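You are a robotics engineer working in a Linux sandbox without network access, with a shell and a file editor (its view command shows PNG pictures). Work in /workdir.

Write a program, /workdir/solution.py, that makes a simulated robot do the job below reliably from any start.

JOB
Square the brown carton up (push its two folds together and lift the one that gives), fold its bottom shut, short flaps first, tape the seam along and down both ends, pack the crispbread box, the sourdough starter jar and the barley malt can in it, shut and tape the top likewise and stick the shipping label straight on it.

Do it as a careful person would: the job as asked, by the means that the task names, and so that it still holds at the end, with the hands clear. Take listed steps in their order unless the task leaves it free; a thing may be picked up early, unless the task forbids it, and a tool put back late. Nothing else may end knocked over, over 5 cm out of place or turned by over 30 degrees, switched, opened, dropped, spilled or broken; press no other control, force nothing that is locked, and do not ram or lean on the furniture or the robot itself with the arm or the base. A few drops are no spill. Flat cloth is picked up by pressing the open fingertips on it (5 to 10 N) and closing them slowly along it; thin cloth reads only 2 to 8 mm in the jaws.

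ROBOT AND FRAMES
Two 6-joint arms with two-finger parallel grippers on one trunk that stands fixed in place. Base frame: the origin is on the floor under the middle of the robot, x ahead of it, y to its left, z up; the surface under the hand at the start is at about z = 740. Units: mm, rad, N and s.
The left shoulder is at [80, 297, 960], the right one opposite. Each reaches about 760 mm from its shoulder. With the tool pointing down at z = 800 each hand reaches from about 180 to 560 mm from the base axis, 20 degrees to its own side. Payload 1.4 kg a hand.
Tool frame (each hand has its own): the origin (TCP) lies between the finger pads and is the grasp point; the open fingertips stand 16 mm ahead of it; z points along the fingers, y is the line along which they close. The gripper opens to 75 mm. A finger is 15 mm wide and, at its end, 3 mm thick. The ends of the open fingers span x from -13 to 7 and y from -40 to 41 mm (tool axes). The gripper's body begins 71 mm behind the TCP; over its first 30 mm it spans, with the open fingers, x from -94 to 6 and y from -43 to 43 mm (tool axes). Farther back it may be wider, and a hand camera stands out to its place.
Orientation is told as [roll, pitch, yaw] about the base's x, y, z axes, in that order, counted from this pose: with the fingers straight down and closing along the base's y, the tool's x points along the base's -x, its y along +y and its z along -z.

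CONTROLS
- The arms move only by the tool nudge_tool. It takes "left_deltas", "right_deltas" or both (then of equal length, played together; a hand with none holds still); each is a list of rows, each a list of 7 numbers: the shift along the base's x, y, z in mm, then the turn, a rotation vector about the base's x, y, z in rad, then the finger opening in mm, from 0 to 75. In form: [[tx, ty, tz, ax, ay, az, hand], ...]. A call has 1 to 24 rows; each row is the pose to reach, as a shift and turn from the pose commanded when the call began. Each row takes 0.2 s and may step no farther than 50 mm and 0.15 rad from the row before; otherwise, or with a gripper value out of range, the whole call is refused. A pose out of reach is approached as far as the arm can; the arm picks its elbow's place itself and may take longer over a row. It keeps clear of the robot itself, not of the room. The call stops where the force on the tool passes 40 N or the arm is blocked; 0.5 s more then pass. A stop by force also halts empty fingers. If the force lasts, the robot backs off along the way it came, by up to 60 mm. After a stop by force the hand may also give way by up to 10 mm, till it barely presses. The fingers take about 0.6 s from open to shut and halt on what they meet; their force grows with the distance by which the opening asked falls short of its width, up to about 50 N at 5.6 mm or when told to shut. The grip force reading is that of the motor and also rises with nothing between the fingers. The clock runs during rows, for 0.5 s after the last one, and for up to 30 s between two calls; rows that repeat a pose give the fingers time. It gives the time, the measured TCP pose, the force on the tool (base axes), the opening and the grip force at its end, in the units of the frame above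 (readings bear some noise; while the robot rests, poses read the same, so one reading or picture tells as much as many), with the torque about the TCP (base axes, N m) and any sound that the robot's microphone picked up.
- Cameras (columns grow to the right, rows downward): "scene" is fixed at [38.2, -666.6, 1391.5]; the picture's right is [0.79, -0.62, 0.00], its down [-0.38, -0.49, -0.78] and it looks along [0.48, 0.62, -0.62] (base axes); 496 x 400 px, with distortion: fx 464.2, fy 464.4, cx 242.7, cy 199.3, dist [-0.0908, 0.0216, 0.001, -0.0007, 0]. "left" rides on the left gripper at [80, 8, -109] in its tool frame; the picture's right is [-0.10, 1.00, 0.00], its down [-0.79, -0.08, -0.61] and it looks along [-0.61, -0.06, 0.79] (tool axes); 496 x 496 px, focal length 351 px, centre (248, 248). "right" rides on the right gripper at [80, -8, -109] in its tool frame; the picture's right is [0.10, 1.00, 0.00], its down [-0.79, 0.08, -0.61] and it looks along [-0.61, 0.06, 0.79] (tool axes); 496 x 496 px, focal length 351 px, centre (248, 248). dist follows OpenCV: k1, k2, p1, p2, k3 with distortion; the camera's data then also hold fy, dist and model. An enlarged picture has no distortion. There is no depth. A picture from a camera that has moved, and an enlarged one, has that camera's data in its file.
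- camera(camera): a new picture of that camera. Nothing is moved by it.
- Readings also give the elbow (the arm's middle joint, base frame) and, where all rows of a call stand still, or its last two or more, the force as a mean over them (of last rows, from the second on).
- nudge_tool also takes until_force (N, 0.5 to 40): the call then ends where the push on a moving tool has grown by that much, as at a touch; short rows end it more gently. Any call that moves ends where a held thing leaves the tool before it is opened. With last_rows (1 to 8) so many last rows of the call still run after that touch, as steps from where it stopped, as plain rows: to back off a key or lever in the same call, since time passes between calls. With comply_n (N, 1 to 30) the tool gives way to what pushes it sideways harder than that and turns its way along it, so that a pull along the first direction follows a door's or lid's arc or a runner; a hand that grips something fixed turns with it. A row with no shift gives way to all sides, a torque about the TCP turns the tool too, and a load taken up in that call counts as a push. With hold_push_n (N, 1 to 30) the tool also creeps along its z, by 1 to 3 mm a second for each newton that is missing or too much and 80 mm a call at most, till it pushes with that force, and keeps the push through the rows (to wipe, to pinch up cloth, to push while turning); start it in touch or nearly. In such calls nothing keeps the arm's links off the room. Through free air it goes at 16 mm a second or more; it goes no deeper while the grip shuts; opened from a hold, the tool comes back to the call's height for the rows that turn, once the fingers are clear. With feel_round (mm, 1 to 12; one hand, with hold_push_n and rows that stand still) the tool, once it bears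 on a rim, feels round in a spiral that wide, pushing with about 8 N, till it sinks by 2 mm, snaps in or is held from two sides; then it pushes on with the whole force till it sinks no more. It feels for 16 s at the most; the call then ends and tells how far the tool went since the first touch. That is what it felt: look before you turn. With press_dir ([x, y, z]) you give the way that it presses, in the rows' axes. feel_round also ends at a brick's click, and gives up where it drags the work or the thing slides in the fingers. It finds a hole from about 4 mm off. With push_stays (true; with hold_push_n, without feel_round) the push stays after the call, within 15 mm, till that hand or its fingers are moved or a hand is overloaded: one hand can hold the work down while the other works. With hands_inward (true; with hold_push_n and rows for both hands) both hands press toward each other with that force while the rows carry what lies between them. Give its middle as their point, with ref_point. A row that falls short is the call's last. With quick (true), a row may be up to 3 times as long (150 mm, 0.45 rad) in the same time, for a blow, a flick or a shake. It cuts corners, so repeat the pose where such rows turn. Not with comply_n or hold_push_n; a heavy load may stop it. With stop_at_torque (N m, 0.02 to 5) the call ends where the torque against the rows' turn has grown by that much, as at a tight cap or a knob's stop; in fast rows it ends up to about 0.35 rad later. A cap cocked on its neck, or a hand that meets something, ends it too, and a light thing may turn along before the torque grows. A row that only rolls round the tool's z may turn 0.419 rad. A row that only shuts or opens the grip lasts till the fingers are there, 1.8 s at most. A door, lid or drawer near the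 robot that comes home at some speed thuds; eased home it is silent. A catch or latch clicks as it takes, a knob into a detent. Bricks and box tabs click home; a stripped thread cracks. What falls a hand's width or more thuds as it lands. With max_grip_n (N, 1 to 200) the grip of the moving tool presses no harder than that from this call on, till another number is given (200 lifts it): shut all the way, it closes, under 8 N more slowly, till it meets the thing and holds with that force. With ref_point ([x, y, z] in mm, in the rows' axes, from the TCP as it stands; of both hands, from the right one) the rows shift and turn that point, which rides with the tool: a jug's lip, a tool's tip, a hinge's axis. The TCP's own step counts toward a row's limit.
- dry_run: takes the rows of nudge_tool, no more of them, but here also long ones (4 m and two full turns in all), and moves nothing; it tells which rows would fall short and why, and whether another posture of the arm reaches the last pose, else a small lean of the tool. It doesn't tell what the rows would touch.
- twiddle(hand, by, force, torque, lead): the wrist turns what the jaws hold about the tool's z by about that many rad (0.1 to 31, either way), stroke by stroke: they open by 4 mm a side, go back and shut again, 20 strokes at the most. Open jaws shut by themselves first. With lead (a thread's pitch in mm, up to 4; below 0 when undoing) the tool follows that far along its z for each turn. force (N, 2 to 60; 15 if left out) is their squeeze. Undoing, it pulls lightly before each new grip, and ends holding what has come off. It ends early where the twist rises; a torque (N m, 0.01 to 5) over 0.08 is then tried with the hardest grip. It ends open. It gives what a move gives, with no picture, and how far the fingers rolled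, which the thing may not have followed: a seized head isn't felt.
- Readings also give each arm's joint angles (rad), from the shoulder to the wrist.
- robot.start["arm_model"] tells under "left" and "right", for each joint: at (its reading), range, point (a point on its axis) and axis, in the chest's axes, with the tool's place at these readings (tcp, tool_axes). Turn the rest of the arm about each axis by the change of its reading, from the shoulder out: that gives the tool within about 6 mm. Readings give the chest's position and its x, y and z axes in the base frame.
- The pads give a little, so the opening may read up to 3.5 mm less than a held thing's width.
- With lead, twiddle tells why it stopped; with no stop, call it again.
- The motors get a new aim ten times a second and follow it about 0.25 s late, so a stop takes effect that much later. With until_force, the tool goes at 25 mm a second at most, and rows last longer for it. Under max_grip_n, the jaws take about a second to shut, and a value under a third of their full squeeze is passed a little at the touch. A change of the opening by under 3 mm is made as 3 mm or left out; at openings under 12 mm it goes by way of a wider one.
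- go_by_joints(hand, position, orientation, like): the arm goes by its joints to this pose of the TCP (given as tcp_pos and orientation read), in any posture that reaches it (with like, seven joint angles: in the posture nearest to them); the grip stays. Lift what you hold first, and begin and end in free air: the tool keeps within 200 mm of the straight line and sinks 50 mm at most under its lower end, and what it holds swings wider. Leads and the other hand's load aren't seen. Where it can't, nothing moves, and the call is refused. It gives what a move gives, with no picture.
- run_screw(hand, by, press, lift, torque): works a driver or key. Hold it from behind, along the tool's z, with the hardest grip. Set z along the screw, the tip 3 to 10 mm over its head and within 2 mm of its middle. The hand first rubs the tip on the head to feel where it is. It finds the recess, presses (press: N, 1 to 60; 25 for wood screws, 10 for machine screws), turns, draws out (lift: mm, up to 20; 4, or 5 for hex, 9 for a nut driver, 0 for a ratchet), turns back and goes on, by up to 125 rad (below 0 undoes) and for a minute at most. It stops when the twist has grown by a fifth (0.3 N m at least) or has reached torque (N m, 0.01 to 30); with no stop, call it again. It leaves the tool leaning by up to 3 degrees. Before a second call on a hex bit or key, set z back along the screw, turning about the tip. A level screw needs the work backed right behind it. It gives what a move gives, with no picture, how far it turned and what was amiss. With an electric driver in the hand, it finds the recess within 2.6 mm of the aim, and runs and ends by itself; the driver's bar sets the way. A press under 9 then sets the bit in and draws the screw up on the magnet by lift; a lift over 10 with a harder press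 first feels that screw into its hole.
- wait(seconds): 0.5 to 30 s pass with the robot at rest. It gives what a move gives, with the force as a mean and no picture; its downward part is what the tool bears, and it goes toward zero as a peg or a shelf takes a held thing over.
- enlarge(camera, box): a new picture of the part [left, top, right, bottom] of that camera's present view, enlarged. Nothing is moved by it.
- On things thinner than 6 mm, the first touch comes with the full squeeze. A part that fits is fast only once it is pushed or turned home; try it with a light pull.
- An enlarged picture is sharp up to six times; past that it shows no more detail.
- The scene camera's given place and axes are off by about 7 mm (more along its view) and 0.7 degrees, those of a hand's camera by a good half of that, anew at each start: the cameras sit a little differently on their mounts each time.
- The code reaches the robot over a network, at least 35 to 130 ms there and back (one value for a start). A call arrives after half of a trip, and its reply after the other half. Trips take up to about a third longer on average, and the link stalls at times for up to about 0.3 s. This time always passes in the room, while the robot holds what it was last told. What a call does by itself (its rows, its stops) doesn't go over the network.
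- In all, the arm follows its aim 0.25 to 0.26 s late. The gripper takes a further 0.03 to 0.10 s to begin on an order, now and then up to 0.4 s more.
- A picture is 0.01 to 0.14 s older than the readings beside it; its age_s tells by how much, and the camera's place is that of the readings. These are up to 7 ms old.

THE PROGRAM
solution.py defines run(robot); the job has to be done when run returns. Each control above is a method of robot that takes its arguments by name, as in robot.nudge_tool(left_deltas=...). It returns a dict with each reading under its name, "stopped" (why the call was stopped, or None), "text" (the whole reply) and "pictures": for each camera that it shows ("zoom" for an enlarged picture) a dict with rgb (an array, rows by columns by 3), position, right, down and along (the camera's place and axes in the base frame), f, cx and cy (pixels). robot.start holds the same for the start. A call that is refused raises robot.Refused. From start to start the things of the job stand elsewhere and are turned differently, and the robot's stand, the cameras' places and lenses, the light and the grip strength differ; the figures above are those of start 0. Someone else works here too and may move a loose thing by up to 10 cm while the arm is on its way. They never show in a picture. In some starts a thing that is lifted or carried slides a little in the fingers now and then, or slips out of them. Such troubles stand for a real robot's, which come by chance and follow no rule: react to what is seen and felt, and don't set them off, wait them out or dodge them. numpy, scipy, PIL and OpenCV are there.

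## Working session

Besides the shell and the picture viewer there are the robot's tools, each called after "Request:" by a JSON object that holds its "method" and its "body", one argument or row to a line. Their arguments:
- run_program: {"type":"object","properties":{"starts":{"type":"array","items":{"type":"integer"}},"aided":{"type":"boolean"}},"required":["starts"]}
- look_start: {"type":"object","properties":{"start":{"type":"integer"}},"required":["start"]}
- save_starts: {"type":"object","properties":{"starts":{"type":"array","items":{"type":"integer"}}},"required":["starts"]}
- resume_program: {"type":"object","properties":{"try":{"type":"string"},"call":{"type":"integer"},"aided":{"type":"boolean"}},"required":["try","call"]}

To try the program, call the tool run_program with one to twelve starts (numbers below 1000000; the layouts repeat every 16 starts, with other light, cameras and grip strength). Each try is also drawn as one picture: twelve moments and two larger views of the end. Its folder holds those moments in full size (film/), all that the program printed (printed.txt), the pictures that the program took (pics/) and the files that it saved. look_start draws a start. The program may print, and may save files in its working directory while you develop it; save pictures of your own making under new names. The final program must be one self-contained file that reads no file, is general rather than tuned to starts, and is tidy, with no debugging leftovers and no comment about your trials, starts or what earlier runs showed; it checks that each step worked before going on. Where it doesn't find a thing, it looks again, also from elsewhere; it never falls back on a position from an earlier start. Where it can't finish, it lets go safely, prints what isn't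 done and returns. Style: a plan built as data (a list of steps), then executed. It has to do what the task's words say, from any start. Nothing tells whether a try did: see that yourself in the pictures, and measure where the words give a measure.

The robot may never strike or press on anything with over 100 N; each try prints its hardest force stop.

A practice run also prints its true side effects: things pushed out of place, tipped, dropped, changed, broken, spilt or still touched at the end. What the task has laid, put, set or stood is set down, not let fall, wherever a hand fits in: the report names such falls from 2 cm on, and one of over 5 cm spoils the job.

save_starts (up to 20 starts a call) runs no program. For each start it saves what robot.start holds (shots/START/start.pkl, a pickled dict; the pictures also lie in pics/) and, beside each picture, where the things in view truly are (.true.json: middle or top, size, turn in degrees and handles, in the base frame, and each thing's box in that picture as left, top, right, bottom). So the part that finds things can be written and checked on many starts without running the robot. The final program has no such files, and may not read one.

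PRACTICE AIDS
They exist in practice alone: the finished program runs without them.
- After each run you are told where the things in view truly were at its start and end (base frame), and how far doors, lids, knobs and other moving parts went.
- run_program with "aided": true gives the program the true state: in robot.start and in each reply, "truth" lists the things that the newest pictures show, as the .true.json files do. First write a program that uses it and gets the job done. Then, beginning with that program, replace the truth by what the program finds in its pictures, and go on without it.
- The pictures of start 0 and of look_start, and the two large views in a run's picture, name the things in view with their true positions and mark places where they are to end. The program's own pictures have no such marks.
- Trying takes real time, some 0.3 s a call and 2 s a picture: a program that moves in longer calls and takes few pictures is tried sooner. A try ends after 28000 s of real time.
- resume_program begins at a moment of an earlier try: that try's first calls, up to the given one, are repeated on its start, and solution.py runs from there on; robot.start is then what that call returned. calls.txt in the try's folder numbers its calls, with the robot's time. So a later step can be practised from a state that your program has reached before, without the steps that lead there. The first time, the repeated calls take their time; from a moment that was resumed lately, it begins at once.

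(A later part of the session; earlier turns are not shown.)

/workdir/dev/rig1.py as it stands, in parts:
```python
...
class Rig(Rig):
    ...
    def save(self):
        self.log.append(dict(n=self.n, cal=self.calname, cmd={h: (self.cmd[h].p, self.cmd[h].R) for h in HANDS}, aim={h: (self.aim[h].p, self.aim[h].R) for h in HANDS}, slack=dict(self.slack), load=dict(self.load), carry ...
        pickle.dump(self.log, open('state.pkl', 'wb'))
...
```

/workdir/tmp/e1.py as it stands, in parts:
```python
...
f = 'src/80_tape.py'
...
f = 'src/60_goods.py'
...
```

Request:
{"method": "run_program", "body": {
  "starts": [168,169,170,171,172,173,174,175,176,177]
}}

```text
start 168: the program ran to its end; ended at 1082 s after 615 calls; force stops 0; side effects: none; picture: runs/130_start168/film.png
truly, at the start (base frame, mm): brown carton middle [409.0, 92.0, 742.0], turned -50.0 degrees; crispbread box middle [342.0, 338.0, 773.0], turned -52.0 degrees; brown carton inside top [375.0, 63.0, 818.0], turned -50.0 degrees; sourdough starter jar middle [450.0, -228.0, 776.0], turned -179.0 degrees; barley malt can middle [320.0, -235.0, 775.0], turned -104.0 degrees; shipping label middle [503.0, 473.0, 815.0], turned -58.0 degrees; brown carton back bottom flap middle [436.0, -81.0, 751.0], turned to 0.0 degrees (shut 90.0, open 0.0); brown carton front bottom flap middle [341.0, 35.0, 742.0], turned to 0.0 degrees (shut 90.0, open 0.0); brown carton left top flap middle [452.0, 173.0, 748.0], turned to 0.0 degrees (shut 90.0, open 0.0); brown carton left bottom flap middle [321.0, 64.0, 748.0], turned to 0.0 degrees (shut 90.0, open 0.0); brown carton left wall middle [387.0, 119.0, 748.0], turned to 2.0 degrees (shut 90.0, open 0.0); brown carton back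 wall middle [505.0, -24.0, 751.0], turned to 178.0 degrees (shut 90.0, open 0.0); brown carton front top flap middle [477.0, 148.0, 742.0], turned to 0.0 degrees (shut 90.0, open 0.0); label feeder middle [525.0, 487.0, 777.0], turned -58.0 degrees; brown carton back top flap middle [573.0, 33.0, 751.0], turned to 0.0 degrees (shut 90.0, open 0.0); red tape gun middle [657.0, -206.0, 769.0], turned -6.0 degrees
truly, at the end (base frame, mm): brown carton middle [413.0, 95.0, 792.0], turned 32.0 degrees; shipping label middle [436.0, 61.0, 845.0], turned -58.0 degrees; brown carton front top flap middle [433.0, 62.0, 843.0], turned to 90.2 degrees (shut 90.0, open 0.0); brown carton left wall middle [362.0, -28.0, 792.0], turned to 87.5 degrees (shut 90.0, open 0.0); brown carton left top flap middle [393.0, -6.0, 836.0], turned to 94.5 degrees (shut 90.0, open 0.0); bakery door lever middle [139.0, 686.0, 1021.0], turned to -0.0 degrees (shut 0.0, open 40.0); label feeder middle [525.0, 487.0, 777.0], turned -58.0 degrees; brown carton right top flap middle [520.0, 69.0, 839.0], turned to 89.9 degrees (shut 90.0, open 0.0); brown carton back top flap middle [480.0, 0.0, 843.0], turned to 90.1 degrees (shut 90.0, open 0.0); brown carton right wall middle [552.0, 90.0, 792.0], turned to 87.5 degrees (shut 90.0, open 0.0); brown carton back wall middle [500.0, -32.0, 792.0], turned to 92.5 degrees (shut 90.0, open 0.0)
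truly, parts that move: brown carton back bottom flap turns from 90 (shut) to 0 (open) degrees: 0 at the start, 0 to 90.4 on the way, 90 at the end; brown carton front bottom flap turns from 90 (shut) to 0 (open) degrees: 0 at the start, -0.1 to 90.4 on the way, 90 at the end; brown carton left top flap turns from 90 (shut) to 0 (open) degrees: 0 at the start, 0 to 172 on the way, 94.5 at the end; brown carton left bottom flap turns from 90 (shut) to 0 (open) degrees: 0 at the start, 0 to 172 on the way, 90.7 at the end; brown carton left wall turns from 90 (shut) to 0 (open) degrees: 2 at the start, 2 to 133.1 on the way, 87.5 at the end; brown carton back wall turns from 90 (shut) to 0 (open) degrees: 178 at the start, 46.9 to 178 on the way, 92.5 at the end; brown carton front top flap turns from 90 (shut) to 0 (open) degrees: 0 at the start, -3.2 to 90.4 on the way, 90.2 at the end; brown carton back top flap turns from 90 (shut) to 0 (open) degrees: 0 at the start, -0.1 to 90.3 on the way, 90.1 at the end
Could not square the carton up: the fold has slipped under the fingers.
The carton is packed, taped and labelled.

start 169: the program ran to its end; ended at 1101 s after 582 calls; force stops 0; side effects: none; picture: runs/130_start169/film.png
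truly, at the start (base frame, mm): crispbread box middle [437.0, 249.0, 773.0], turned 18.0 degrees; brown carton inside top [450.0, 75.0, 818.0], turned -90.0 degrees; sourdough starter jar middle [375.0, -225.0, 776.0], turned 55.0 degrees; barley malt can middle [377.0, -396.0, 775.0], turned -156.0 degrees; shipping label middle [570.0, 345.0, 815.0], turned -90.0 degrees; brown carton back bottom flap middle [406.0, -75.0, 751.0], turned to 0.0 degrees (shut 90.0, open 0.0); brown carton left bottom flap middle [410.0, 110.0, 748.0], turned to 0.0 degrees (shut 90.0, open 0.0); brown carton front bottom flap middle [406.0, 75.0, 742.0], turned to 0.0 degrees (shut 90.0, open 0.0); brown carton back wall middle [495.0, -75.0, 751.0], turned to 178.0 degrees (shut 90.0, open 0.0); brown carton left wall middle [495.0, 110.0, 748.0], turned to 2.0 degrees (shut 90.0, open 0.0); brown carton back top flap middle [584.0, -75.0, 751.0], turned to 0.0 degrees (shut 90.0, open 0.0); brown carton left top flap middle [580.0, 110.0, 748.0], turned to 0.0 degrees (shut 90.0, open 0.0); brown carton front top flap middle [584.0, 75.0, 742.0], turned to 0.0 degrees (shut 90.0, open 0.0); label feeder middle [596.0, 345.0, 777.0], turned -90.0 degrees
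truly, at the end (base frame, mm): brown carton middle [409.0, 100.0, 792.0], turned 32.0 degrees; shipping label middle [437.0, 65.0, 845.0], turned -58.0 degrees; bakery door lever middle [189.0, 586.0, 1021.0], turned to -0.0 degrees (shut 0.0, open 40.0); brown carton front top flap middle [430.0, 67.0, 843.0], turned to 90.2 degrees (shut 90.0, open 0.0); brown carton left wall middle [359.0, -23.0, 792.0], turned to 87.5 degrees (shut 90.0, open 0.0); brown carton left top flap middle [390.0, -2.0, 836.0], turned to 94.4 degrees (shut 90.0, open 0.0); brown carton right top flap middle [516.0, 75.0, 839.0], turned to 89.9 degrees (shut 90.0, open 0.0); label feeder middle [596.0, 345.0, 777.0], turned -90.0 degrees; brown carton back top flap middle [477.0, 6.0, 843.0], turned to 90.0 degrees (shut 90.0, open 0.0); brown carton right wall middle [548.0, 96.0, 792.0], turned to 87.5 degrees (shut 90.0, open 0.0); bakery door middle [-100.0, 586.0, 999.0], turned to 0.0 degrees (shut 0.0, open 100.0); brown carton back wall middle [497.0, -27.0, 792.0], turned to 92.5 degrees (shut 90.0, open 0.0)
truly, parts that move: brown carton back bottom flap turns from 90 (shut) to 0 (open) degrees: 0 at the start, -1.5 to 90.5 on the way, 90 at the end; brown carton left bottom flap turns from 90 (shut) to 0 (open) degrees: 0 at the start, 0 to 172 on the way, 91.7 at the end; brown carton front bottom flap turns from 90 (shut) to 0 (open) degrees: 0 at the start, -1.5 to 90.5 on the way, 90 at the end; brown carton back wall turns from 90 (shut) to 0 (open) degrees: 178 at the start, 45 to 178 on the way, 92.5 at the end; brown carton left wall turns from 90 (shut) to 0 (open) degrees: 2 at the start, 2 to 135 on the way, 87.5 at the end; brown carton back top flap turns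 from 90 (shut) to 0 (open) degrees: 0 at the start, -1.4 to 90.3 on the way, 90 at the end; brown carton left top flap turns from 90 (shut) to 0 (open) degrees: 0 at the start, 0 to 172 on the way, 94.4 at the end; brown carton front top flap turns from 90 (shut) to 0 (open) degrees: 0 at the start, -0.4 to 90.4 on the way, 90.2 at the end
The carton is packed, taped and labelled.

start 170: the program ran to its end; ended at 1153 s after 617 calls; force stops 0; side effects: none; picture: runs/130_start170/film.png
truly, at the start (base frame, mm): brown carton middle [497.0, 164.0, 742.0], turned 6.0 degrees; crispbread box middle [433.0, 345.0, 773.0], turned 110.0 degrees; brown carton inside top [501.0, 119.0, 818.0], turned 6.0 degrees; sourdough starter jar middle [494.0, -192.0, 776.0], turned 125.0 degrees; barley malt can middle [506.0, -285.0, 775.0], turned -123.0 degrees; shipping label middle [620.0, 385.0, 815.0], turned -89.0 degrees; brown carton left top flap middle [454.0, 245.0, 748.0], turned to 0.0 degrees (shut 90.0, open 0.0); brown carton left wall middle [462.0, 160.0, 748.0], turned to 2.0 degrees (shut 90.0, open 0.0); brown carton front top flap middle [488.0, 252.0, 742.0], turned to 0.0 degrees (shut 90.0, open 0.0); brown carton left bottom flap middle [470.0, 76.0, 748.0], turned to 0.0 degrees (shut 90.0, open 0.0); brown carton front bottom flap middle [506.0, 75.0, 742.0], turned to 0.0 degrees (shut 90.0, open 0.0); brown carton back top flap middle [637.0, 267.0, 751.0], turned to 0.0 degrees (shut 90.0, open 0.0); brown carton back wall middle [646.0, 178.0, 751.0], turned to 178.0 degrees (shut 90.0, open 0.0); bakery door lever middle [238.0, 636.0, 1021.0], turned to -0.0 degrees (shut 0.0, open 40.0); label feeder middle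 [646.0, 385.0, 777.0], turned -89.0 degrees; brown carton back bottom flap middle [655.0, 90.0, 751.0], turned to 0.0 degrees (shut 90.0, open 0.0)
truly, at the end (base frame, mm): brown carton middle [411.0, 94.0, 792.0], turned 32.0 degrees; shipping label middle [436.0, 62.0, 845.0], turned -58.0 degrees; bakery door lever middle [238.0, 636.0, 1021.0], turned to -0.0 degrees (shut 0.0, open 40.0); brown carton front top flap middle [432.0, 62.0, 843.0], turned to 90.2 degrees (shut 90.0, open 0.0); brown carton left wall middle [360.0, -29.0, 792.0], turned to 87.5 degrees (shut 90.0, open 0.0); brown carton left top flap middle [391.0, -7.0, 835.0], turned to 96.5 degrees (shut 90.0, open 0.0); brown carton front bottom flap middle [432.0, 62.0, 742.0], turned to 90.0 degrees (shut 90.0, open 0.0); brown carton right top flap middle [518.0, 68.0, 839.0], turned to 89.9 degrees (shut 90.0, open 0.0); bakery door middle [-50.0, 636.0, 999.0], turned to 0.0 degrees (shut 0.0, open 100.0); brown carton back top flap middle [478.0, 0.0, 843.0], turned to 90.0 degrees (shut 90.0, open 0.0); brown carton back wall middle [498.0, -33.0, 792.0], turned to 92.5 degrees (shut 90.0, open 0.0); brown carton right wall middle [550.0, 90.0, 792.0], turned to 87.5 degrees (shut 90.0, open 0.0)
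truly, parts that move: brown carton left top flap turns from 90 (shut) to 0 (open) degrees: 0 at the start, -0.1 to 172 on the way, 96.5 at the end; brown carton left wall turns from 90 (shut) to 0 (open) degrees: 2 at the start, 2 to 135 on the way, 87.5 at the end; brown carton front top flap turns from 90 (shut) to 0 (open) degrees: 0 at the start, -2 to 90.5 on the way, 90.2 at the end; brown carton left bottom flap turns from 90 (shut) to 0 (open) degrees: 0 at the start, 0 to 172 on the way, 90.2 at the end; brown carton front bottom flap turns from 90 (shut) to 0 (open) degrees: 0 at the start, 0 to 90.4 on the way, 90 at the end; brown carton back top flap turns from 90 (shut) to 0 (open) degrees: 0 at the start, -1 to 90.4 on the way, 90 at the end; brown carton back wall turns from 90 (shut) to 0 (open) degrees: 178 at the start, 45 to 178 on the way, 92.5 at the end; bakery door lever turns from 0 (shut) to 40 (open) degrees: -0 at the start, -0 to -0 on the way, -0 at the end
Could not put the tape gun back after the top: stopped in row 1 (right hand): the held thing left the tool.
The carton is packed, taped and labelled.

start 171: the program ran to its end; ended at 1053 s after 578 calls; force stops 0; side effects: none; picture: runs/130_start171/film.png
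truly, at the start (base frame, mm): brown carton middle [469.0, 126.0, 742.0], turned -26.0 degrees; crispbread box middle [379.0, 398.0, 773.0], turned -132.0 degrees; brown carton inside top [449.0, 86.0, 818.0], turned -26.0 degrees; sourdough starter jar middle [426.0, -380.0, 776.0], turned -8.0 degrees; barley malt can middle [475.0, -271.0, 775.0], turned -49.0 degrees; shipping label middle [526.0, 392.0, 815.0], turned -113.0 degrees; bakery door middle [-100.0, 636.0, 999.0], turned to 0.0 degrees (shut 0.0, open 100.0); label feeder middle [550.0, 382.0, 777.0], turned -113.0 degrees; brown carton left top flap middle [476.0, 217.0, 748.0], turned to 0.0 degrees (shut 90.0, open 0.0)
truly, at the end (base frame, mm): brown carton middle [410.0, 95.0, 792.0], turned 33.0 degrees; shipping label middle [439.0, 64.0, 845.0], turned -57.0 degrees; bakery door lever middle [189.0, 636.0, 1021.0], turned to -0.0 degrees (shut 0.0, open 40.0); brown carton front top flap middle [431.0, 62.0, 843.0], turned to 90.2 degrees (shut 90.0, open 0.0); brown carton left wall middle [360.0, -29.0, 792.0], turned to 87.5 degrees (shut 90.0, open 0.0); label feeder middle [550.0, 382.0, 777.0], turned -113.0 degrees; brown carton left top flap middle [391.0, -7.0, 836.0], turned to 94.5 degrees (shut 90.0, open 0.0); brown carton right top flap middle [517.0, 70.0, 839.0], turned to 89.9 degrees (shut 90.0, open 0.0); brown carton left bottom flap middle [391.0, -7.0, 746.0], turned to 90.7 degrees (shut 90.0, open 0.0); brown carton back top flap middle [478.0, 1.0, 843.0], turned to 90.1 degrees (shut 90.0, open 0.0); brown carton right wall middle [549.0, 92.0, 792.0], turned to 87.5 degrees (shut 90.0, open 0.0); brown carton back wall middle [498.0, -31.0, 792.0], turned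 to 92.5 degrees (shut 90.0, open 0.0)
truly, parts that move: bakery door turns from 0 (shut) to 100 (open) degrees: 0 at the start, 0 to 0 on the way, 0 at the end; brown carton left top flap turns from 90 (shut) to 0 (open) degrees: 0 at the start, 0 to 172 on the way, 94.5 at the end; brown carton left wall turns from 90 (shut) to 0 (open) degrees: 2 at the start, 2 to 135 on the way, 87.5 at the end; brown carton front top flap turns from 90 (shut) to 0 (open) degrees: 0 at the start, -3.6 to 90.4 on the way, 90.2 at the end; brown carton left bottom flap turns from 90 (shut) to 0 (open) degrees: 0 at the start, -0.1 to 172 on the way, 90.7 at the end; brown carton front bottom flap turns from 90 (shut) to 0 (open) degrees: 0.1 at the start, -0.3 to 90.4 on the way, 90 at the end; brown carton back top flap turns from 90 (shut) to 0 (open) degrees: 0 at the start, -0.8 to 90.3 on the way, 90.1 at the end; brown carton back bottom flap turns from 90 (shut) to 0 (open) degrees: 0 at the start, 0 to 90.4 on the way, 90 at the end
The carton is packed, taped and labelled.

start 172: the program ran to its end; ended at 1049 s after 583 calls; force stops 0; side effects: none; picture: runs/130_start172/film.png
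truly, at the start (base frame, mm): crispbread box middle [448.0, 308.0, 773.0], turned -41.0 degrees; brown carton inside top [501.0, 40.0, 818.0], turned -156.0 degrees; sourdough starter jar middle [349.0, -284.0, 776.0], turned -136.0 degrees; barley malt can middle [321.0, -429.0, 775.0], turned 161.0 degrees; shipping label middle [580.0, 315.0, 815.0], turned -95.0 degrees; brown carton right wall middle [349.0, -75.0, 744.0], turned to 2.0 degrees (shut 90.0, open 0.0); brown carton back wall middle [382.0, -61.0, 751.0], turned to 178.0 degrees (shut 90.0, open 0.0); brown carton right top flap middle [384.0, -153.0, 744.0], turned to -0.0 degrees (shut 90.0, open 0.0); brown carton back top flap middle [417.0, -142.0, 751.0], turned to 0.0 degrees (shut 90.0, open 0.0); brown carton right bottom flap middle [316.0, 3.0, 744.0], turned to -0.0 degrees (shut 90.0, open 0.0); brown carton back bottom flap middle [346.0, 21.0, 751.0], turned to 0.0 degrees (shut 90.0, open 0.0); brown carton front top flap middle [555.0, -82.0, 742.0], turned to 0.0 degrees (shut 90.0, open 0.0); brown carton front bottom flap middle [484.0, 81.0, 742.0], turned to 0.0 degrees (shut 90.0, open 0.0); brown carton left wall middle [551.0, 13.0, 748.0], turned to 2.0 degrees (shut 90.0, open 0.0); brown carton left bottom flap middle [517.0, 91.0, 748.0], turned to 0.0 degrees (shut 90.0, open 0.0); brown carton left top flap middle [585.0, -65.0, 748.0], turned to 0.0 degrees (shut 90.0, open 0.0)
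truly, at the end (base frame, mm): brown carton middle [414.0, 93.0, 792.0], turned 32.0 degrees; shipping label middle [439.0, 57.0, 845.0], turned -58.0 degrees; bakery door lever middle [139.0, 536.0, 1021.0], turned to -0.0 degrees (shut 0.0, open 40.0); brown carton front top flap middle [434.0, 60.0, 843.0], turned to 90.2 degrees (shut 90.0, open 0.0); brown carton left wall middle [361.0, -30.0, 792.0], turned to 87.4 degrees (shut 90.0, open 0.0); brown carton left top flap middle [393.0, -8.0, 836.0], turned to 94.1 degrees (shut 90.0, open 0.0); brown carton right top flap middle [520.0, 66.0, 839.0], turned to 89.9 degrees (shut 90.0, open 0.0); label feeder middle [606.0, 313.0, 777.0], turned -95.0 degrees; brown carton back top flap middle [480.0, -2.0, 843.0], turned to 90.1 degrees (shut 90.0, open 0.0); red tape gun middle [589.0, -357.0, 769.0], turned 2.0 degrees; brown carton back wall middle [500.0, -35.0, 792.0], turned to 92.6 degrees (shut 90.0, open 0.0); brown carton right wall middle [552.0, 88.0, 792.0], turned to 87.4 degrees (shut 90.0, open 0.0); bakery door middle [-150.0, 536.0, 999.0], turned to 0.0 degrees (shut 0.0, open 100.0)
truly, parts that move: brown carton right wall turns from 90 (shut) to 0 (open) degrees: 2 at the start, 2 to 135 on the way, 87.4 at the end; brown carton back wall turns from 90 (shut) to 0 (open) degrees: 178 at the start, 45 to 178 on the way, 92.6 at the end; brown carton right top flap turns from 90 (shut) to 0 (open) degrees: -0 at the start, -0 to 105.8 on the way, 89.9 at the end; brown carton back top flap turns from 90 (shut) to 0 (open) degrees: 0 at the start, -1.3 to 90.3 on the way, 90.1 at the end; brown carton right bottom flap turns from 90 (shut) to 0 (open) degrees: -0 at the start, -0.1 to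 172 on the way, 89.9 at the end; brown carton back bottom flap turns from 90 (shut) to 0 (open) degrees: 0 at the start, -0.3 to 90.4 on the way, 90 at the end; brown carton front top flap turns from 90 (shut) to 0 (open) degrees: 0 at the start, -2.4 to 90.4 on the way, 90.2 at the end; brown carton front bottom flap turns from 90 (shut) to 0 (open) degrees: 0 at the start, -0.5 to 90.4 on the way, 90 at the end
The carton is packed, taped and labelled.

start 173: the program ran to its end; ended at 1184 s after 636 calls; force stops 0; side effects: none; picture: runs/130_start173/film.png
truly, at the start (base frame, mm): brown carton middle [389.0, 123.0, 742.0], turned -76.0 degrees; crispbread box middle [329.0, 316.0, 773.0], turned 159.0 degrees; brown carton inside top [345.0, 113.0, 818.0], turned -76.0 degrees; sourdough starter jar middle [301.0, -286.0, 776.0], turned -79.0 degrees; barley malt can middle [341.0, -203.0, 775.0], turned -29.0 degrees; shipping label middle [489.0, 364.0, 815.0], turned -119.0 degrees; brown carton back bottom flap middle [339.0, -44.0, 751.0], turned to 0.0 degrees (shut 90.0, open 0.0); brown carton back wall middle [425.0, -22.0, 751.0], turned to 178.0 degrees (shut 90.0, open 0.0); brown carton front bottom flap middle [303.0, 102.0, 742.0], turned to 0.0 degrees (shut 90.0, open 0.0); brown carton left bottom flap middle [298.0, 137.0, 748.0], turned to 0.0 degrees (shut 90.0, open 0.0); brown carton left wall middle [380.0, 157.0, 748.0], turned to 2.0 degrees (shut 90.0, open 0.0); brown carton left top flap middle [463.0, 178.0, 748.0], turned to 0.0 degrees (shut 90.0, open 0.0); label feeder middle [511.0, 352.0, 777.0], turned -119.0 degrees; brown carton back top flap middle [511.0, 0.0, 751.0], turned to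 0.0 degrees (shut 90.0, open 0.0); brown carton front top flap middle [475.0, 145.0, 742.0], turned to 0.0 degrees (shut 90.0, open 0.0); bakery door lever middle [88.0, 636.0, 1021.0], turned to -0.0 degrees (shut 0.0, open 40.0)
truly, at the end (base frame, mm): brown carton middle [410.0, 100.0, 792.0], turned 31.0 degrees; shipping label middle [437.0, 63.0, 845.0], turned -58.0 degrees; label feeder middle [511.0, 352.0, 777.0], turned -119.0 degrees; brown carton front top flap middle [430.0, 67.0, 843.0], turned to 90.2 degrees (shut 90.0, open 0.0); bakery door lever middle [88.0, 636.0, 1021.0], turned to -0.0 degrees (shut 0.0, open 40.0); brown carton left wall middle [357.0, -23.0, 792.0], turned to 87.5 degrees (shut 90.0, open 0.0); brown carton left top flap middle [389.0, -2.0, 836.0], turned to 94.0 degrees (shut 90.0, open 0.0); brown carton right top flap middle [516.0, 73.0, 839.0], turned to 89.9 degrees (shut 90.0, open 0.0); brown carton back top flap middle [476.0, 4.0, 843.0], turned to 90.0 degrees (shut 90.0, open 0.0); brown carton right wall middle [548.0, 94.0, 792.0], turned to 87.5 degrees (shut 90.0, open 0.0); red tape gun middle [587.0, -302.0, 769.0], turned -8.0 degrees; brown carton back wall middle [495.0, -28.0, 792.0], turned to 92.5 degrees (shut 90.0, open 0.0)
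truly, parts that move: brown carton back bottom flap turns from 90 (shut) to 0 (open) degrees: 0 at the start, -1.2 to 90.5 on the way, 90 at the end; brown carton back wall turns from 90 (shut) to 0 (open) degrees: 178 at the start, 45 to 178 on the way, 92.5 at the end; brown carton front bottom flap turns from 90 (shut) to 0 (open) degrees: 0 at the start, -1.2 to 90.5 on the way, 90 at the end; brown carton left bottom flap turns from 90 (shut) to 0 (open) degrees: 0 at the start, 0 to 172 on the way, 91.5 at the end; brown carton left wall turns from 90 (shut) to 0 (open) degrees: 2 at the start, 2 to 135 on the way, 87.5 at the end; brown carton left top flap turns from 90 (shut) to 0 (open) degrees: 0 at the start, 0 to 172 on the way, 94 at the end; brown carton back top flap turns from 90 (shut) to 0 (open) degrees: 0 at the start, -0.8 to 90.3 on the way, 90 at the end; brown carton front top flap turns from 90 (shut) to 0 (open) degrees: 0 at the start, -3.3 to 90.4 on the way, 90.2 at the end
Could not put the tape gun back after the bottom: stopped in row 8 (right hand): the held thing left the tool.
The carton is packed, taped and labelled.

start 174: the program ran to its end; ended at 892 s after 543 calls; force stops 0; side effects: none; picture: runs/130_start174/film.png
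truly, at the start (base frame, mm): brown carton middle [458.0, -85.0, 742.0], turned -20.0 degrees; crispbread box middle [396.0, 181.0, 773.0], turned -168.0 degrees; brown carton inside top [443.0, -127.0, 818.0], turned -20.0 degrees; sourdough starter jar middle [423.0, -490.0, 776.0], turned -91.0 degrees; barley malt can middle [426.0, -266.0, 775.0], turned 50.0 degrees; shipping label middle [610.0, 327.0, 815.0], turned -98.0 degrees; brown carton left bottom flap middle [396.0, -153.0, 748.0], turned to 0.0 degrees (shut 90.0, open 0.0); brown carton front bottom flap middle [428.0, -168.0, 742.0], turned to 0.0 degrees (shut 90.0, open 0.0); brown carton left wall middle [425.0, -73.0, 748.0], turned to 2.0 degrees (shut 90.0, open 0.0); brown carton left top flap middle [454.0, 7.0, 748.0], turned to 0.0 degrees (shut 90.0, open 0.0); brown carton back bottom flap middle [569.0, -219.0, 751.0], turned to 0.0 degrees (shut 90.0, open 0.0); brown carton front top flap middle [488.0, -1.0, 742.0], turned to 0.0 degrees (shut 90.0, open 0.0); brown carton right bottom flap middle [603.0, -227.0, 744.0], turned to -0.0 degrees (shut 90.0, open 0.0); brown carton back wall middle [599.0, -136.0, 751.0], turned to 178.0 degrees (shut 90.0, open 0.0); brown carton back top flap middle [629.0, -52.0, 751.0], turned to 0.0 degrees (shut 90.0, open 0.0); red tape gun middle [675.0, -354.0, 769.0], turned 4.0 degrees
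truly, at the end (base frame, mm): crispbread box middle [393.0, 336.0, 773.0], turned -173.0 degrees; brown carton inside top [377.0, -27.0, 911.0], turned -147.0 degrees; sourdough starter jar middle [423.0, -490.0, 776.0], turned -91.0 degrees; barley malt can middle [342.0, -353.0, 775.0], turned 50.0 degrees; bakery door lever middle [189.0, 536.0, 1021.0], turned to -0.0 degrees (shut 0.0, open 40.0); brown carton right wall middle [280.0, -89.0, 866.0], turned to 87.4 degrees (shut 90.0, open 0.0); brown carton right bottom flap middle [313.0, -70.0, 911.0], turned to 93.4 degrees (shut 90.0, open 0.0); brown carton right top flap middle [280.0, -89.0, 782.0], turned to 0.1 degrees (shut 90.0, open 0.0); brown carton back wall middle [413.0, -95.0, 866.0], turned to 92.6 degrees (shut 90.0, open 0.0); brown carton back bottom flap middle [393.0, -63.0, 917.0], turned to 90.4 degrees (shut 90.0, open 0.0); brown carton front bottom flap middle [357.0, 6.0, 917.0], turned to 90.4 degrees (shut 90.0, open 0.0); brown carton back top flap middle [413.0, -94.0, 778.0], turned to 1.3 degrees (shut 90.0, open 0.0); brown carton left wall middle [469.0, 31.0, 866.0], turned to 87.4 degrees (shut 90.0, open 0.0); bakery door middle [-100.0, 536.0, 999.0], turned to 0.0 degrees (shut 0.0, open 100.0); label feeder middle [636.0, 324.0, 777.0], turned -98.0 degrees
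truly, parts that move: brown carton left bottom flap turns from 90 (shut) to 0 (open) degrees: 0 at the start, 0 to 172 on the way, 93.7 at the end; brown carton front bottom flap turns from 90 (shut) to 0 (open) degrees: 0 at the start, -1.5 to 90.4 on the way, 90.4 at the end; brown carton left wall turns from 90 (shut) to 0 (open) degrees: 2 at the start, 2 to 135 on the way, 87.4 at the end; brown carton left top flap turns from 90 (shut) to 0 (open) degrees: 0 at the start, 0 to 1.3 on the way, 1 at the end; brown carton back bottom flap turns from 90 (shut) to 0 (open) degrees: 0 at the start, -1.5 to 90.5 on the way, 90.4 at the end; brown carton front top flap turns from 90 (shut) to 0 (open) degrees: 0 at the start, -0.9 to 1.4 on the way, 0.5 at the end; brown carton right bottom flap turns from 90 (shut) to 0 (open) degrees: -0 at the start, -0.1 to 172 on the way, 93.4 at the end; brown carton back wall turns from 90 (shut) to 0 (open) degrees: 178 at the start, 45 to 178 on the way, 92.6 at the end
Could not tape the bottom: the arms cannot go that way.
Could not tape the bottom: the arms cannot go that way.
Could not fetch the tape gun for the bottom: the arms cannot go that way.
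Could not fetch the tape gun for the bottom: the arms cannot go that way.
Could not tape the bottom: the arms cannot go that way.
Could not tape the bottom: the roller does not find the far end.
Not done: tape the bottom; put the tape gun back after the bottom; check the tape on the bottom; stand the carton upright; pack the jar; push the jar into the corner; pack the can; pack the crispbread; fold the top flaps; fetch the tape gun for the top; tape the top; put the tape gun back after the top; check the tape on the top; lay the label on the carton; press the label down; clear the hands

start 175: the program ran to its end; ended at 1002 s after 544 calls; force stops 0; side effects: none; picture: runs/130_start175/film.png
truly, at the start (base frame, mm): brown carton middle [481.0, 179.0, 742.0], turned -83.0 degrees; crispbread box middle [445.0, 465.0, 773.0], turned 142.0 degrees; brown carton inside top [437.0, 173.0, 818.0], turned -83.0 degrees; sourdough starter jar middle [435.0, -206.0, 776.0], turned -59.0 degrees; barley malt can middle [430.0, -399.0, 775.0], turned -2.0 degrees; shipping label middle [552.0, 446.0, 815.0], turned -100.0 degrees; brown carton left bottom flap middle [392.0, 204.0, 748.0], turned to 0.0 degrees (shut 90.0, open 0.0); brown carton front bottom flap middle [393.0, 168.0, 742.0], turned to 0.0 degrees (shut 90.0, open 0.0); brown carton back bottom flap middle [410.0, 19.0, 751.0], turned to 0.0 degrees (shut 90.0, open 0.0); brown carton left wall middle [477.0, 213.0, 748.0], turned to 2.0 degrees (shut 90.0, open 0.0); brown carton back wall middle [498.0, 30.0, 751.0], turned to 178.0 degrees (shut 90.0, open 0.0); brown carton left top flap middle [561.0, 223.0, 748.0], turned to 0.0 degrees (shut 90.0, open 0.0);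 brown carton front top flap middle [569.0, 189.0, 742.0], turned to 0.0 degrees (shut 90.0, open 0.0); label feeder middle [577.0, 441.0, 777.0], turned -100.0 degrees; bakery door lever middle [239.0, 636.0, 1021.0], turned to -0.0 degrees (shut 0.0, open 40.0); brown carton back top flap middle [587.0, 40.0, 751.0], turned to 0.0 degrees (shut 90.0, open 0.0)
truly, at the end (base frame, mm): brown carton middle [409.0, 100.0, 792.0], turned 32.0 degrees; shipping label middle [435.0, 66.0, 845.0], turned -58.0 degrees; bakery door lever middle [239.0, 636.0, 1021.0], turned to -0.0 degrees (shut 0.0, open 40.0); brown carton front top flap middle [430.0, 68.0, 843.0], turned to 90.2 degrees (shut 90.0, open 0.0); brown carton left wall middle [358.0, -23.0, 792.0], turned to 87.5 degrees (shut 90.0, open 0.0); brown carton left top flap middle [390.0, -1.0, 836.0], turned to 94.2 degrees (shut 90.0, open 0.0); brown carton front bottom flap middle [430.0, 68.0, 742.0], turned to 90.0 degrees (shut 90.0, open 0.0); brown carton right top flap middle [516.0, 75.0, 839.0], turned to 89.9 degrees (shut 90.0, open 0.0); label feeder middle [577.0, 441.0, 777.0], turned -100.0 degrees; brown carton back top flap middle [476.0, 6.0, 843.0], turned to 90.1 degrees (shut 90.0, open 0.0); brown carton right wall middle [547.0, 96.0, 792.0], turned to 87.5 degrees (shut 90.0, open 0.0); bakery door middle [-50.0, 636.0, 999.0], turned to 0.0 degrees (shut 0.0, open 100.0); brown carton back wall middle [496.0, -27.0, 792.0], turned to 92.5 degrees (shut 90.0, open 0.0)
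truly, parts that move: brown carton left bottom flap turns from 90 (shut) to 0 (open) degrees: 0 at the start, 0 to 172 on the way, 90.7 at the end; brown carton front bottom flap turns from 90 (shut) to 0 (open) degrees: 0 at the start, -1.5 to 90.4 on the way, 90 at the end; brown carton back bottom flap turns from 90 (shut) to 0 (open) degrees: 0 at the start, -1.5 to 90.4 on the way, 90 at the end; brown carton left wall turns from 90 (shut) to 0 (open) degrees: 2 at the start, 2 to 135 on the way, 87.5 at the end; brown carton back wall turns from 90 (shut) to 0 (open) degrees: 178 at the start, 45 to 178 on the way, 92.5 at the end; brown carton left top flap turns from 90 (shut) to 0 (open) degrees: 0 at the start, 0 to 172 on the way, 94.2 at the end; brown carton front top flap turns from 90 (shut) to 0 (open) degrees: 0 at the start, -0.7 to 90.4 on the way, 90.2 at the end; bakery door lever turns from 0 (shut) to 40 (open) degrees: -0 at the start, -0 to -0 on the way, -0 at the end
The carton is packed, taped and labelled.

start 176: the program ran to its end; ended at 1014 s after 555 calls; force stops 0; side effects: none; picture: runs/130_start176/film.png
truly, at the start (base frame, mm): brown carton middle [512.0, 150.0, 742.0], turned -87.0 degrees; crispbread box middle [314.0, 205.0, 773.0], turned -85.0 degrees; brown carton inside top [468.0, 148.0, 818.0], turned -87.0 degrees; sourdough starter jar middle [312.0, -245.0, 776.0], turned -141.0 degrees; barley malt can middle [451.0, -432.0, 775.0], turned -88.0 degrees; shipping label middle [594.0, 367.0, 815.0], turned -102.0 degrees; brown carton left bottom flap middle [426.0, 181.0, 748.0], turned to 0.0 degrees (shut 90.0, open 0.0); brown carton front bottom flap middle [423.0, 146.0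, 742.0], turned to 0.0 degrees (shut 90.0, open 0.0); brown carton back bottom flap middle [431.0, -4.0, 751.0], turned to 0.0 degrees (shut 90.0, open 0.0); brown carton left wall middle [511.0, 185.0, 748.0], turned to 2.0 degrees (shut 90.0, open 0.0); brown carton back wall middle [519.0, 1.0, 751.0], turned to 178.0 degrees (shut 90.0, open 0.0); brown carton left top flap middle [595.0, 190.0, 748.0], turned to 0.0 degrees (shut 90.0, open 0.0); brown carton front top flap middle [601.0, 155.0, 742.0], turned to 0.0 degrees (shut 90.0, open 0.0); label feeder middle [620.0, 362.0, 777.0], turned -102.0 degrees; brown carton back top flap middle [608.0, 5.0, 751.0], turned to 0.0 degrees (shut 90.0, open 0.0); red tape gun middle [564.0, -293.0, 769.0], turned 10.0 degrees
truly, at the end (base frame, mm): brown carton middle [411.0, 96.0, 792.0], turned 32.0 degrees; shipping label middle [438.0, 62.0, 845.0], turned -57.0 degrees; brown carton front top flap middle [431.0, 64.0, 843.0], turned to 90.2 degrees (shut 90.0, open 0.0); brown carton left wall middle [360.0, -27.0, 792.0], turned to 87.5 degrees (shut 90.0, open 0.0); brown carton left top flap middle [391.0, -5.0, 836.0], turned to 94.3 degrees (shut 90.0, open 0.0); brown carton right top flap middle [518.0, 71.0, 839.0], turned to 89.9 degrees (shut 90.0, open 0.0); red tape gun middle [566.0, -294.0, 769.0], turned 10.0 degrees; brown carton left bottom flap middle [391.0, -5.0, 746.0], turned to 91.2 degrees (shut 90.0, open 0.0); brown carton back top flap middle [478.0, 2.0, 843.0], turned to 90.1 degrees (shut 90.0, open 0.0); brown carton right wall middle [549.0, 93.0, 792.0], turned to 87.5 degrees (shut 90.0, open 0.0); brown carton back wall middle [498.0, -30.0, 792.0], turned to 92.5 degrees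 (shut 90.0, open 0.0); label feeder middle [620.0, 362.0, 777.0], turned -102.0 degrees
truly, parts that move: brown carton left bottom flap turns from 90 (shut) to 0 (open) degrees: 0 at the start, 0 to 172 on the way, 91.2 at the end; brown carton front bottom flap turns from 90 (shut) to 0 (open) degrees: 0 at the start, 0 to 90.4 on the way, 90 at the end; brown carton back bottom flap turns from 90 (shut) to 0 (open) degrees: 0 at the start, 0 to 90.4 on the way, 90 at the end; brown carton left wall turns from 90 (shut) to 0 (open) degrees: 2 at the start, 2 to 132.9 on the way, 87.5 at the end; brown carton back wall turns from 90 (shut) to 0 (open) degrees: 178 at the start, 47.1 to 178 on the way, 92.5 at the end; brown carton left top flap turns from 90 (shut) to 0 (open) degrees: 0 at the start, 0 to 172 on the way, 94.3 at the end; brown carton front top flap turns from 90 (shut) to 0 (open) degrees: 0 at the start, -1.9 to 90.4 on the way, 90.2 at the end; brown carton back top flap turns from 90 (shut) to 0 (open) degrees: 0 at the start, -1.2 to 90.3 on the way, 90.1 at the end
The carton is packed, taped and labelled.

start 177: the program ran to its end; ended at 1116 s after 613 calls; force stops 0; side effects: none; picture: runs/130_start177/film.png
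truly, at the start (base frame, mm): brown carton middle [461.0, 143.0, 742.0], turned -115.0 degrees; crispbread box middle [357.0, 365.0, 773.0], turned -40.0 degrees; brown carton inside top [420.0, 162.0, 818.0], turned -115.0 degrees; sourdough starter jar middle [366.0, -210.0, 776.0], turned 36.0 degrees; barley malt can middle [324.0, -418.0, 775.0], turned -119.0 degrees; shipping label middle [572.0, 384.0, 815.0], turned -74.0 degrees; brown carton right bottom flap middle [306.0, 11.0, 744.0], turned to -0.0 degrees (shut 90.0, open 0.0); brown carton back bottom flap middle [317.0, 44.0, 751.0], turned to 0.0 degrees (shut 90.0, open 0.0); brown carton left bottom flap middle [398.0, 211.0, 748.0], turned to 0.0 degrees (shut 90.0, open 0.0); brown carton right wall middle [383.0, -25.0, 744.0], turned to 2.0 degrees (shut 90.0, open 0.0); brown carton back wall middle [398.0, 7.0, 751.0], turned to 178.0 degrees (shut 90.0, open 0.0); brown carton front bottom flap middle [380.0, 180.0, 742.0], turned to 0.0 degrees (shut 90.0, open 0.0); brown carton left wall middle [475.0, 175.0, 748.0], turned to 2.0 degrees (shut 90.0, open 0.0); brown carton back top flap middle [479.0, -30.0, 751.0], turned to 0.0 degrees (shut 90.0, open 0.0); label feeder middle [597.0, 391.0, 777.0], turned -74.0 degrees; brown carton left top flap middle [552.0, 140.0, 748.0], turned to 0.0 degrees (shut 90.0, open 0.0)
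truly, at the end (base frame, mm): brown carton middle [413.0, 104.0, 792.0], turned 31.0 degrees; shipping label middle [439.0, 68.0, 845.0], turned -59.0 degrees; brown carton front top flap middle [432.0, 71.0, 843.0], turned to 90.2 degrees (shut 90.0, open 0.0); brown carton left wall middle [360.0, -18.0, 792.0], turned to 87.5 degrees (shut 90.0, open 0.0); brown carton left top flap middle [391.0, 3.0, 833.0], turned to 99.3 degrees (shut 90.0, open 0.0); brown carton front bottom flap middle [432.0, 71.0, 742.0], turned to 90.0 degrees (shut 90.0, open 0.0); brown carton right top flap middle [519.0, 77.0, 839.0], turned to 89.9 degrees (shut 90.0, open 0.0); label feeder middle [597.0, 391.0, 777.0], turned -74.0 degrees; brown carton back top flap middle [478.0, 9.0, 843.0], turned to 90.0 degrees (shut 90.0, open 0.0); brown carton right wall middle [551.0, 98.0, 792.0], turned to 87.5 degrees (shut 90.0, open 0.0); brown carton back wall middle [498.0, -24.0, 792.0], turned to 92.5 degrees (shut 90.0, open 0.0)
truly, parts that move: brown carton right bottom flap turns from 90 (shut) to 0 (open) degrees: -0 at the start, -0 to 172 on the way, 89.7 at the end; brown carton back bottom flap turns from 90 (shut) to 0 (open) degrees: 0 at the start, -1.5 to 90.4 on the way, 90 at the end; brown carton left bottom flap turns from 90 (shut) to 0 (open) degrees: 0 at the start, 0 to 172 on the way, 89.7 at the end; brown carton right wall turns from 90 (shut) to 0 (open) degrees: 2 at the start, 2 to 132.8 on the way, 87.5 at the end; brown carton back wall turns from 90 (shut) to 0 (open) degrees: 178 at the start, 47.2 to 178 on the way, 92.5 at the end; brown carton front bottom flap turns from 90 (shut) to 0 (open) degrees: 0 at the start, -1.5 to 90.4 on the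 way, 90 at the end; brown carton left wall turns from 90 (shut) to 0 (open) degrees: 2 at the start, 2 to 132.8 on the way, 87.5 at the end; brown carton back top flap turns from 90 (shut) to 0 (open) degrees: 0 at the start, -0.2 to 90.3 on the way, 90 at the end
Could not fold the top flaps: the right long flap does not go down.
The carton is packed, taped and labelled.
```

```bash
cd /workdir; ls runs/130_start168/film; python3 - <<'EOF'
import glob, numpy as np
from PIL import Image, ImageDraw
rows=[]
for s in (168,169,170,171,172,173,175,176,177):
    fs=sorted(glob.glob(f'runs/130_start{s}/film/*.png'))
    fs=[f for f in fs]
    a=Image.open(fs[0]).convert('RGB'); f=Image.open(f'runs/130_start{s}/film.png').convert('RGB')
    first=f.crop((36,0,284,200)); last=f.crop((996,400,1244,600))
    im=Image.new('RGB',(620,250)); im.paste(first.resize((310,250)),(0,0)); im.paste(last.resize((310,250)),(310,0)); ImageDraw.Draw(im).text((4,4),str(s),fill='yellow'); rows.append(np.array(im))
Image.fromarray(np.vstack([np.hstack(rows[i:i+3]) for i in range(0,9,3)])).save('tmp/b.png')
EOF
grep -n "cannot go that way" src/*.py; sed -n 108,260p src/80_tape.py
```

```text
00_0s.png
01_42s.png
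02_80s.png
03_115s.png
04_164s.png
05_233s.png
06_375s.png
07_520s.png
08_680s.png
09_797s.png
10_933s.png
11_1082s.png
src/20_arms.py:243:                raise Trouble('the arms cannot go that way')
        pick_gun(bench)
        hand_over(bench, 'right')


# The roller's middle is that far from the lid's middle when it is on an end wall, and that high when it is on the lid.
ON_END, ON_LID, TAIL = LONG / 2 + CARD + 12, 12.0, 46.0
GUN_TILT = ((-100, -20, 60, 100, ON_END, ON_END + 45), (-84, -96, -115, -127, -135, -122))


class Stroke:
    """Runs the gun's roller up the far end, along the seam and down the near end, in the lid's axes.

    The arm gives so much that a hard-pressed roller would shoot round the edges, so it eases off there.
    """

    def __init__(self, bench):
        self.arms, self.lid, self.gun = bench.arms, bench.carton.lid(), bench.held['left'].pose
        self.torn = False

    def way(self, along, height, forward=0.0, downward=0.0, pace=8):
        R = self.lid.R @ turn(Y, -np.interp(along, *GUN_TILT)) @ turn(X, -90)
        return Way(placed(self.lid((along, 0, height)), R, ROLLER) * self.gun.inv(), None,
                   self.lid.R @ vec(forward, 0, -downward), self.gun(ROLLER), pace)

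    def roll(self, *stations):
        """Takes the roller through the stations and tells how far along and how high it then is."""
        self.arms.run(*[{'left': self.way(*station)} for station in stations])
        return self.lid.inv()((self.arms.pose('left') * self.gun)(ROLLER))[::2]

    def begin(self):
        along, _ = self.roll((-ON_END - 14, -TAIL, 0, 0, 15), (-ON_END - 3, -TAIL, 0, 0, 4), (-ON_END, -TAIL, 5.5))
        if abs(along + ON_END) > 20:
            raise Trouble('the roller does not find the far end')
        self.lid = self.lid * Pose((along + ON_END) * X)
        self.roll((-ON_END, -10, 5.5), (-ON_END - 2, -8), (-ON_END - 2, 8), (12 - ON_END, ON_LID + 9), (-101, ON_LID + 4, 0, 0, 4))
        if 'rip' not in self.arms.heard:
            raise Trouble('the tape does not take on the far end')
        if self.roll((-101, ON_LID, 0, 7), (-85, ON_LID, 0.8, 7))[0] < -105:
            raise Trouble('the roller does not come onto the lid')
        self.along_lid(-60, -28)

    def along_lid(self, *stations):
        along, height = self.roll(*[(along, ON_LID, 0.8, 7) for along in stations])
        if abs(along - stations[-1]) > 25 or abs(height - ON_LID) > 20:
            raise Trouble('the roller does not run along the lid')

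    def finish(self):
        self.roll((103, ON_LID, 0.8, 5.5))
        for beyond in range(3, 25, 3):
            along, height = self.roll((ON_END + beyond, -14, 0, 0, 4))
            if along > ON_END:
                break
        else:
            raise Trouble('the roller does not come over the near edge')
        self.roll((ON_END + 4, min(height, -17), 0, 0, 4), (ON_END, min(height, -17), -5.5), (ON_END, -TAIL, -5.5))
        self.torn = 'snap' in self.arms.heard
        self.roll((ON_END + 15, -TAIL), (ON_END + 40, 0, 0, 0, 15), (ON_END + 45, 75, 0, 0, 15))


def straddling(carton, height, gap, force=0.0, pace=5):
    """The Way that has the right hand's open fingertips on both long flaps."""
    lid = carton.lid()
    return {'right': Way(placed(lid((66, 0, height + 2)), down(lid.yaw + 180, 40)), gap, -force * Z, pace=pace)}


def pinning(carton, height, force=0.0, pace=10):
    """The Way that has the right hand's closed fingertips on the lid, beside the tape."""
    lid = carton.lid()
    return {'right': Way(placed(lid((-5, 58, height + 2)), down(lid.yaw + 158, 20, 40)), 0, -force * Z, pace=pace)}


def tape(bench):
    """The right hand keeps the flaps shut, and later the carton still, while the left one lays the tape."""
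    arms = bench.arms
    approach(bench, lambda carton: [{**straddling(carton, 75, 66), 'left': Stroke(bench).way(-ON_END - 25, 50)}])
    bench.look_in_hand('left', ['right'])
    carton, stroke = bench.carton, Stroke(bench)
    arms.run(*[straddling(carton, *station) for station in ((42, 66, 0, 12), (25, 62, 8), (8, 54, 14), (0, 50, 22))])
    if arms.tip('right')[2] > carton.lid().p[2] + 12:
        raise Trouble('the flaps do not shut')
    bench.put(carton.with_flaps(range(4), 90))
    arms.heard = ''
    stroke.begin()
    arms.run(straddling(carton, 0, 50), straddling(carton, 40, 50, pace=15))
    bench.go({'right': Way(HOME['right'], 0)})
    stroke.along_lid(20, 60, 92)
    bench.go(pinning(carton, 40))
    arms.run(pinning(carton, 6), pinning(carton, 0, 18, 4))
    stroke.finish()
    arms.run(pinning(carton, 0), pinning(carton, 40))
    bench.go({'right': HOME['right']})
    if stroke.torn:
        raise Trouble('the tape has torn on the way')


def check_tape(bench):
    """The flaps stay shut, and tape shows along the seam and down the near end, wherever these are in view."""
    carton = bench.inspect()

    def shades(view, strip):
        spots = [[(along, across, height) for across in (-12, -6, 6, 12)] for along, height in strip]
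        return bench.eyes.shade([view], carton.lid()(spots), 'orange').mean(1)

    seam = np.fmax.reduce([shades(view, [(along, 1) for along in range(-90, 91, 10)]) for view in bench.sights])
    end = np.array([shades(view, [(LONG / 2 + CARD, -drop) for drop in (15, 25, 35)]) for view in bench.sights[-2:]])
    if carton.upper_flaps.min() < 80 or np.sum(seam < 0.5) > 2 or np.all(end < 0.4):
        raise Trouble('the seam is not taped from end to end')
```

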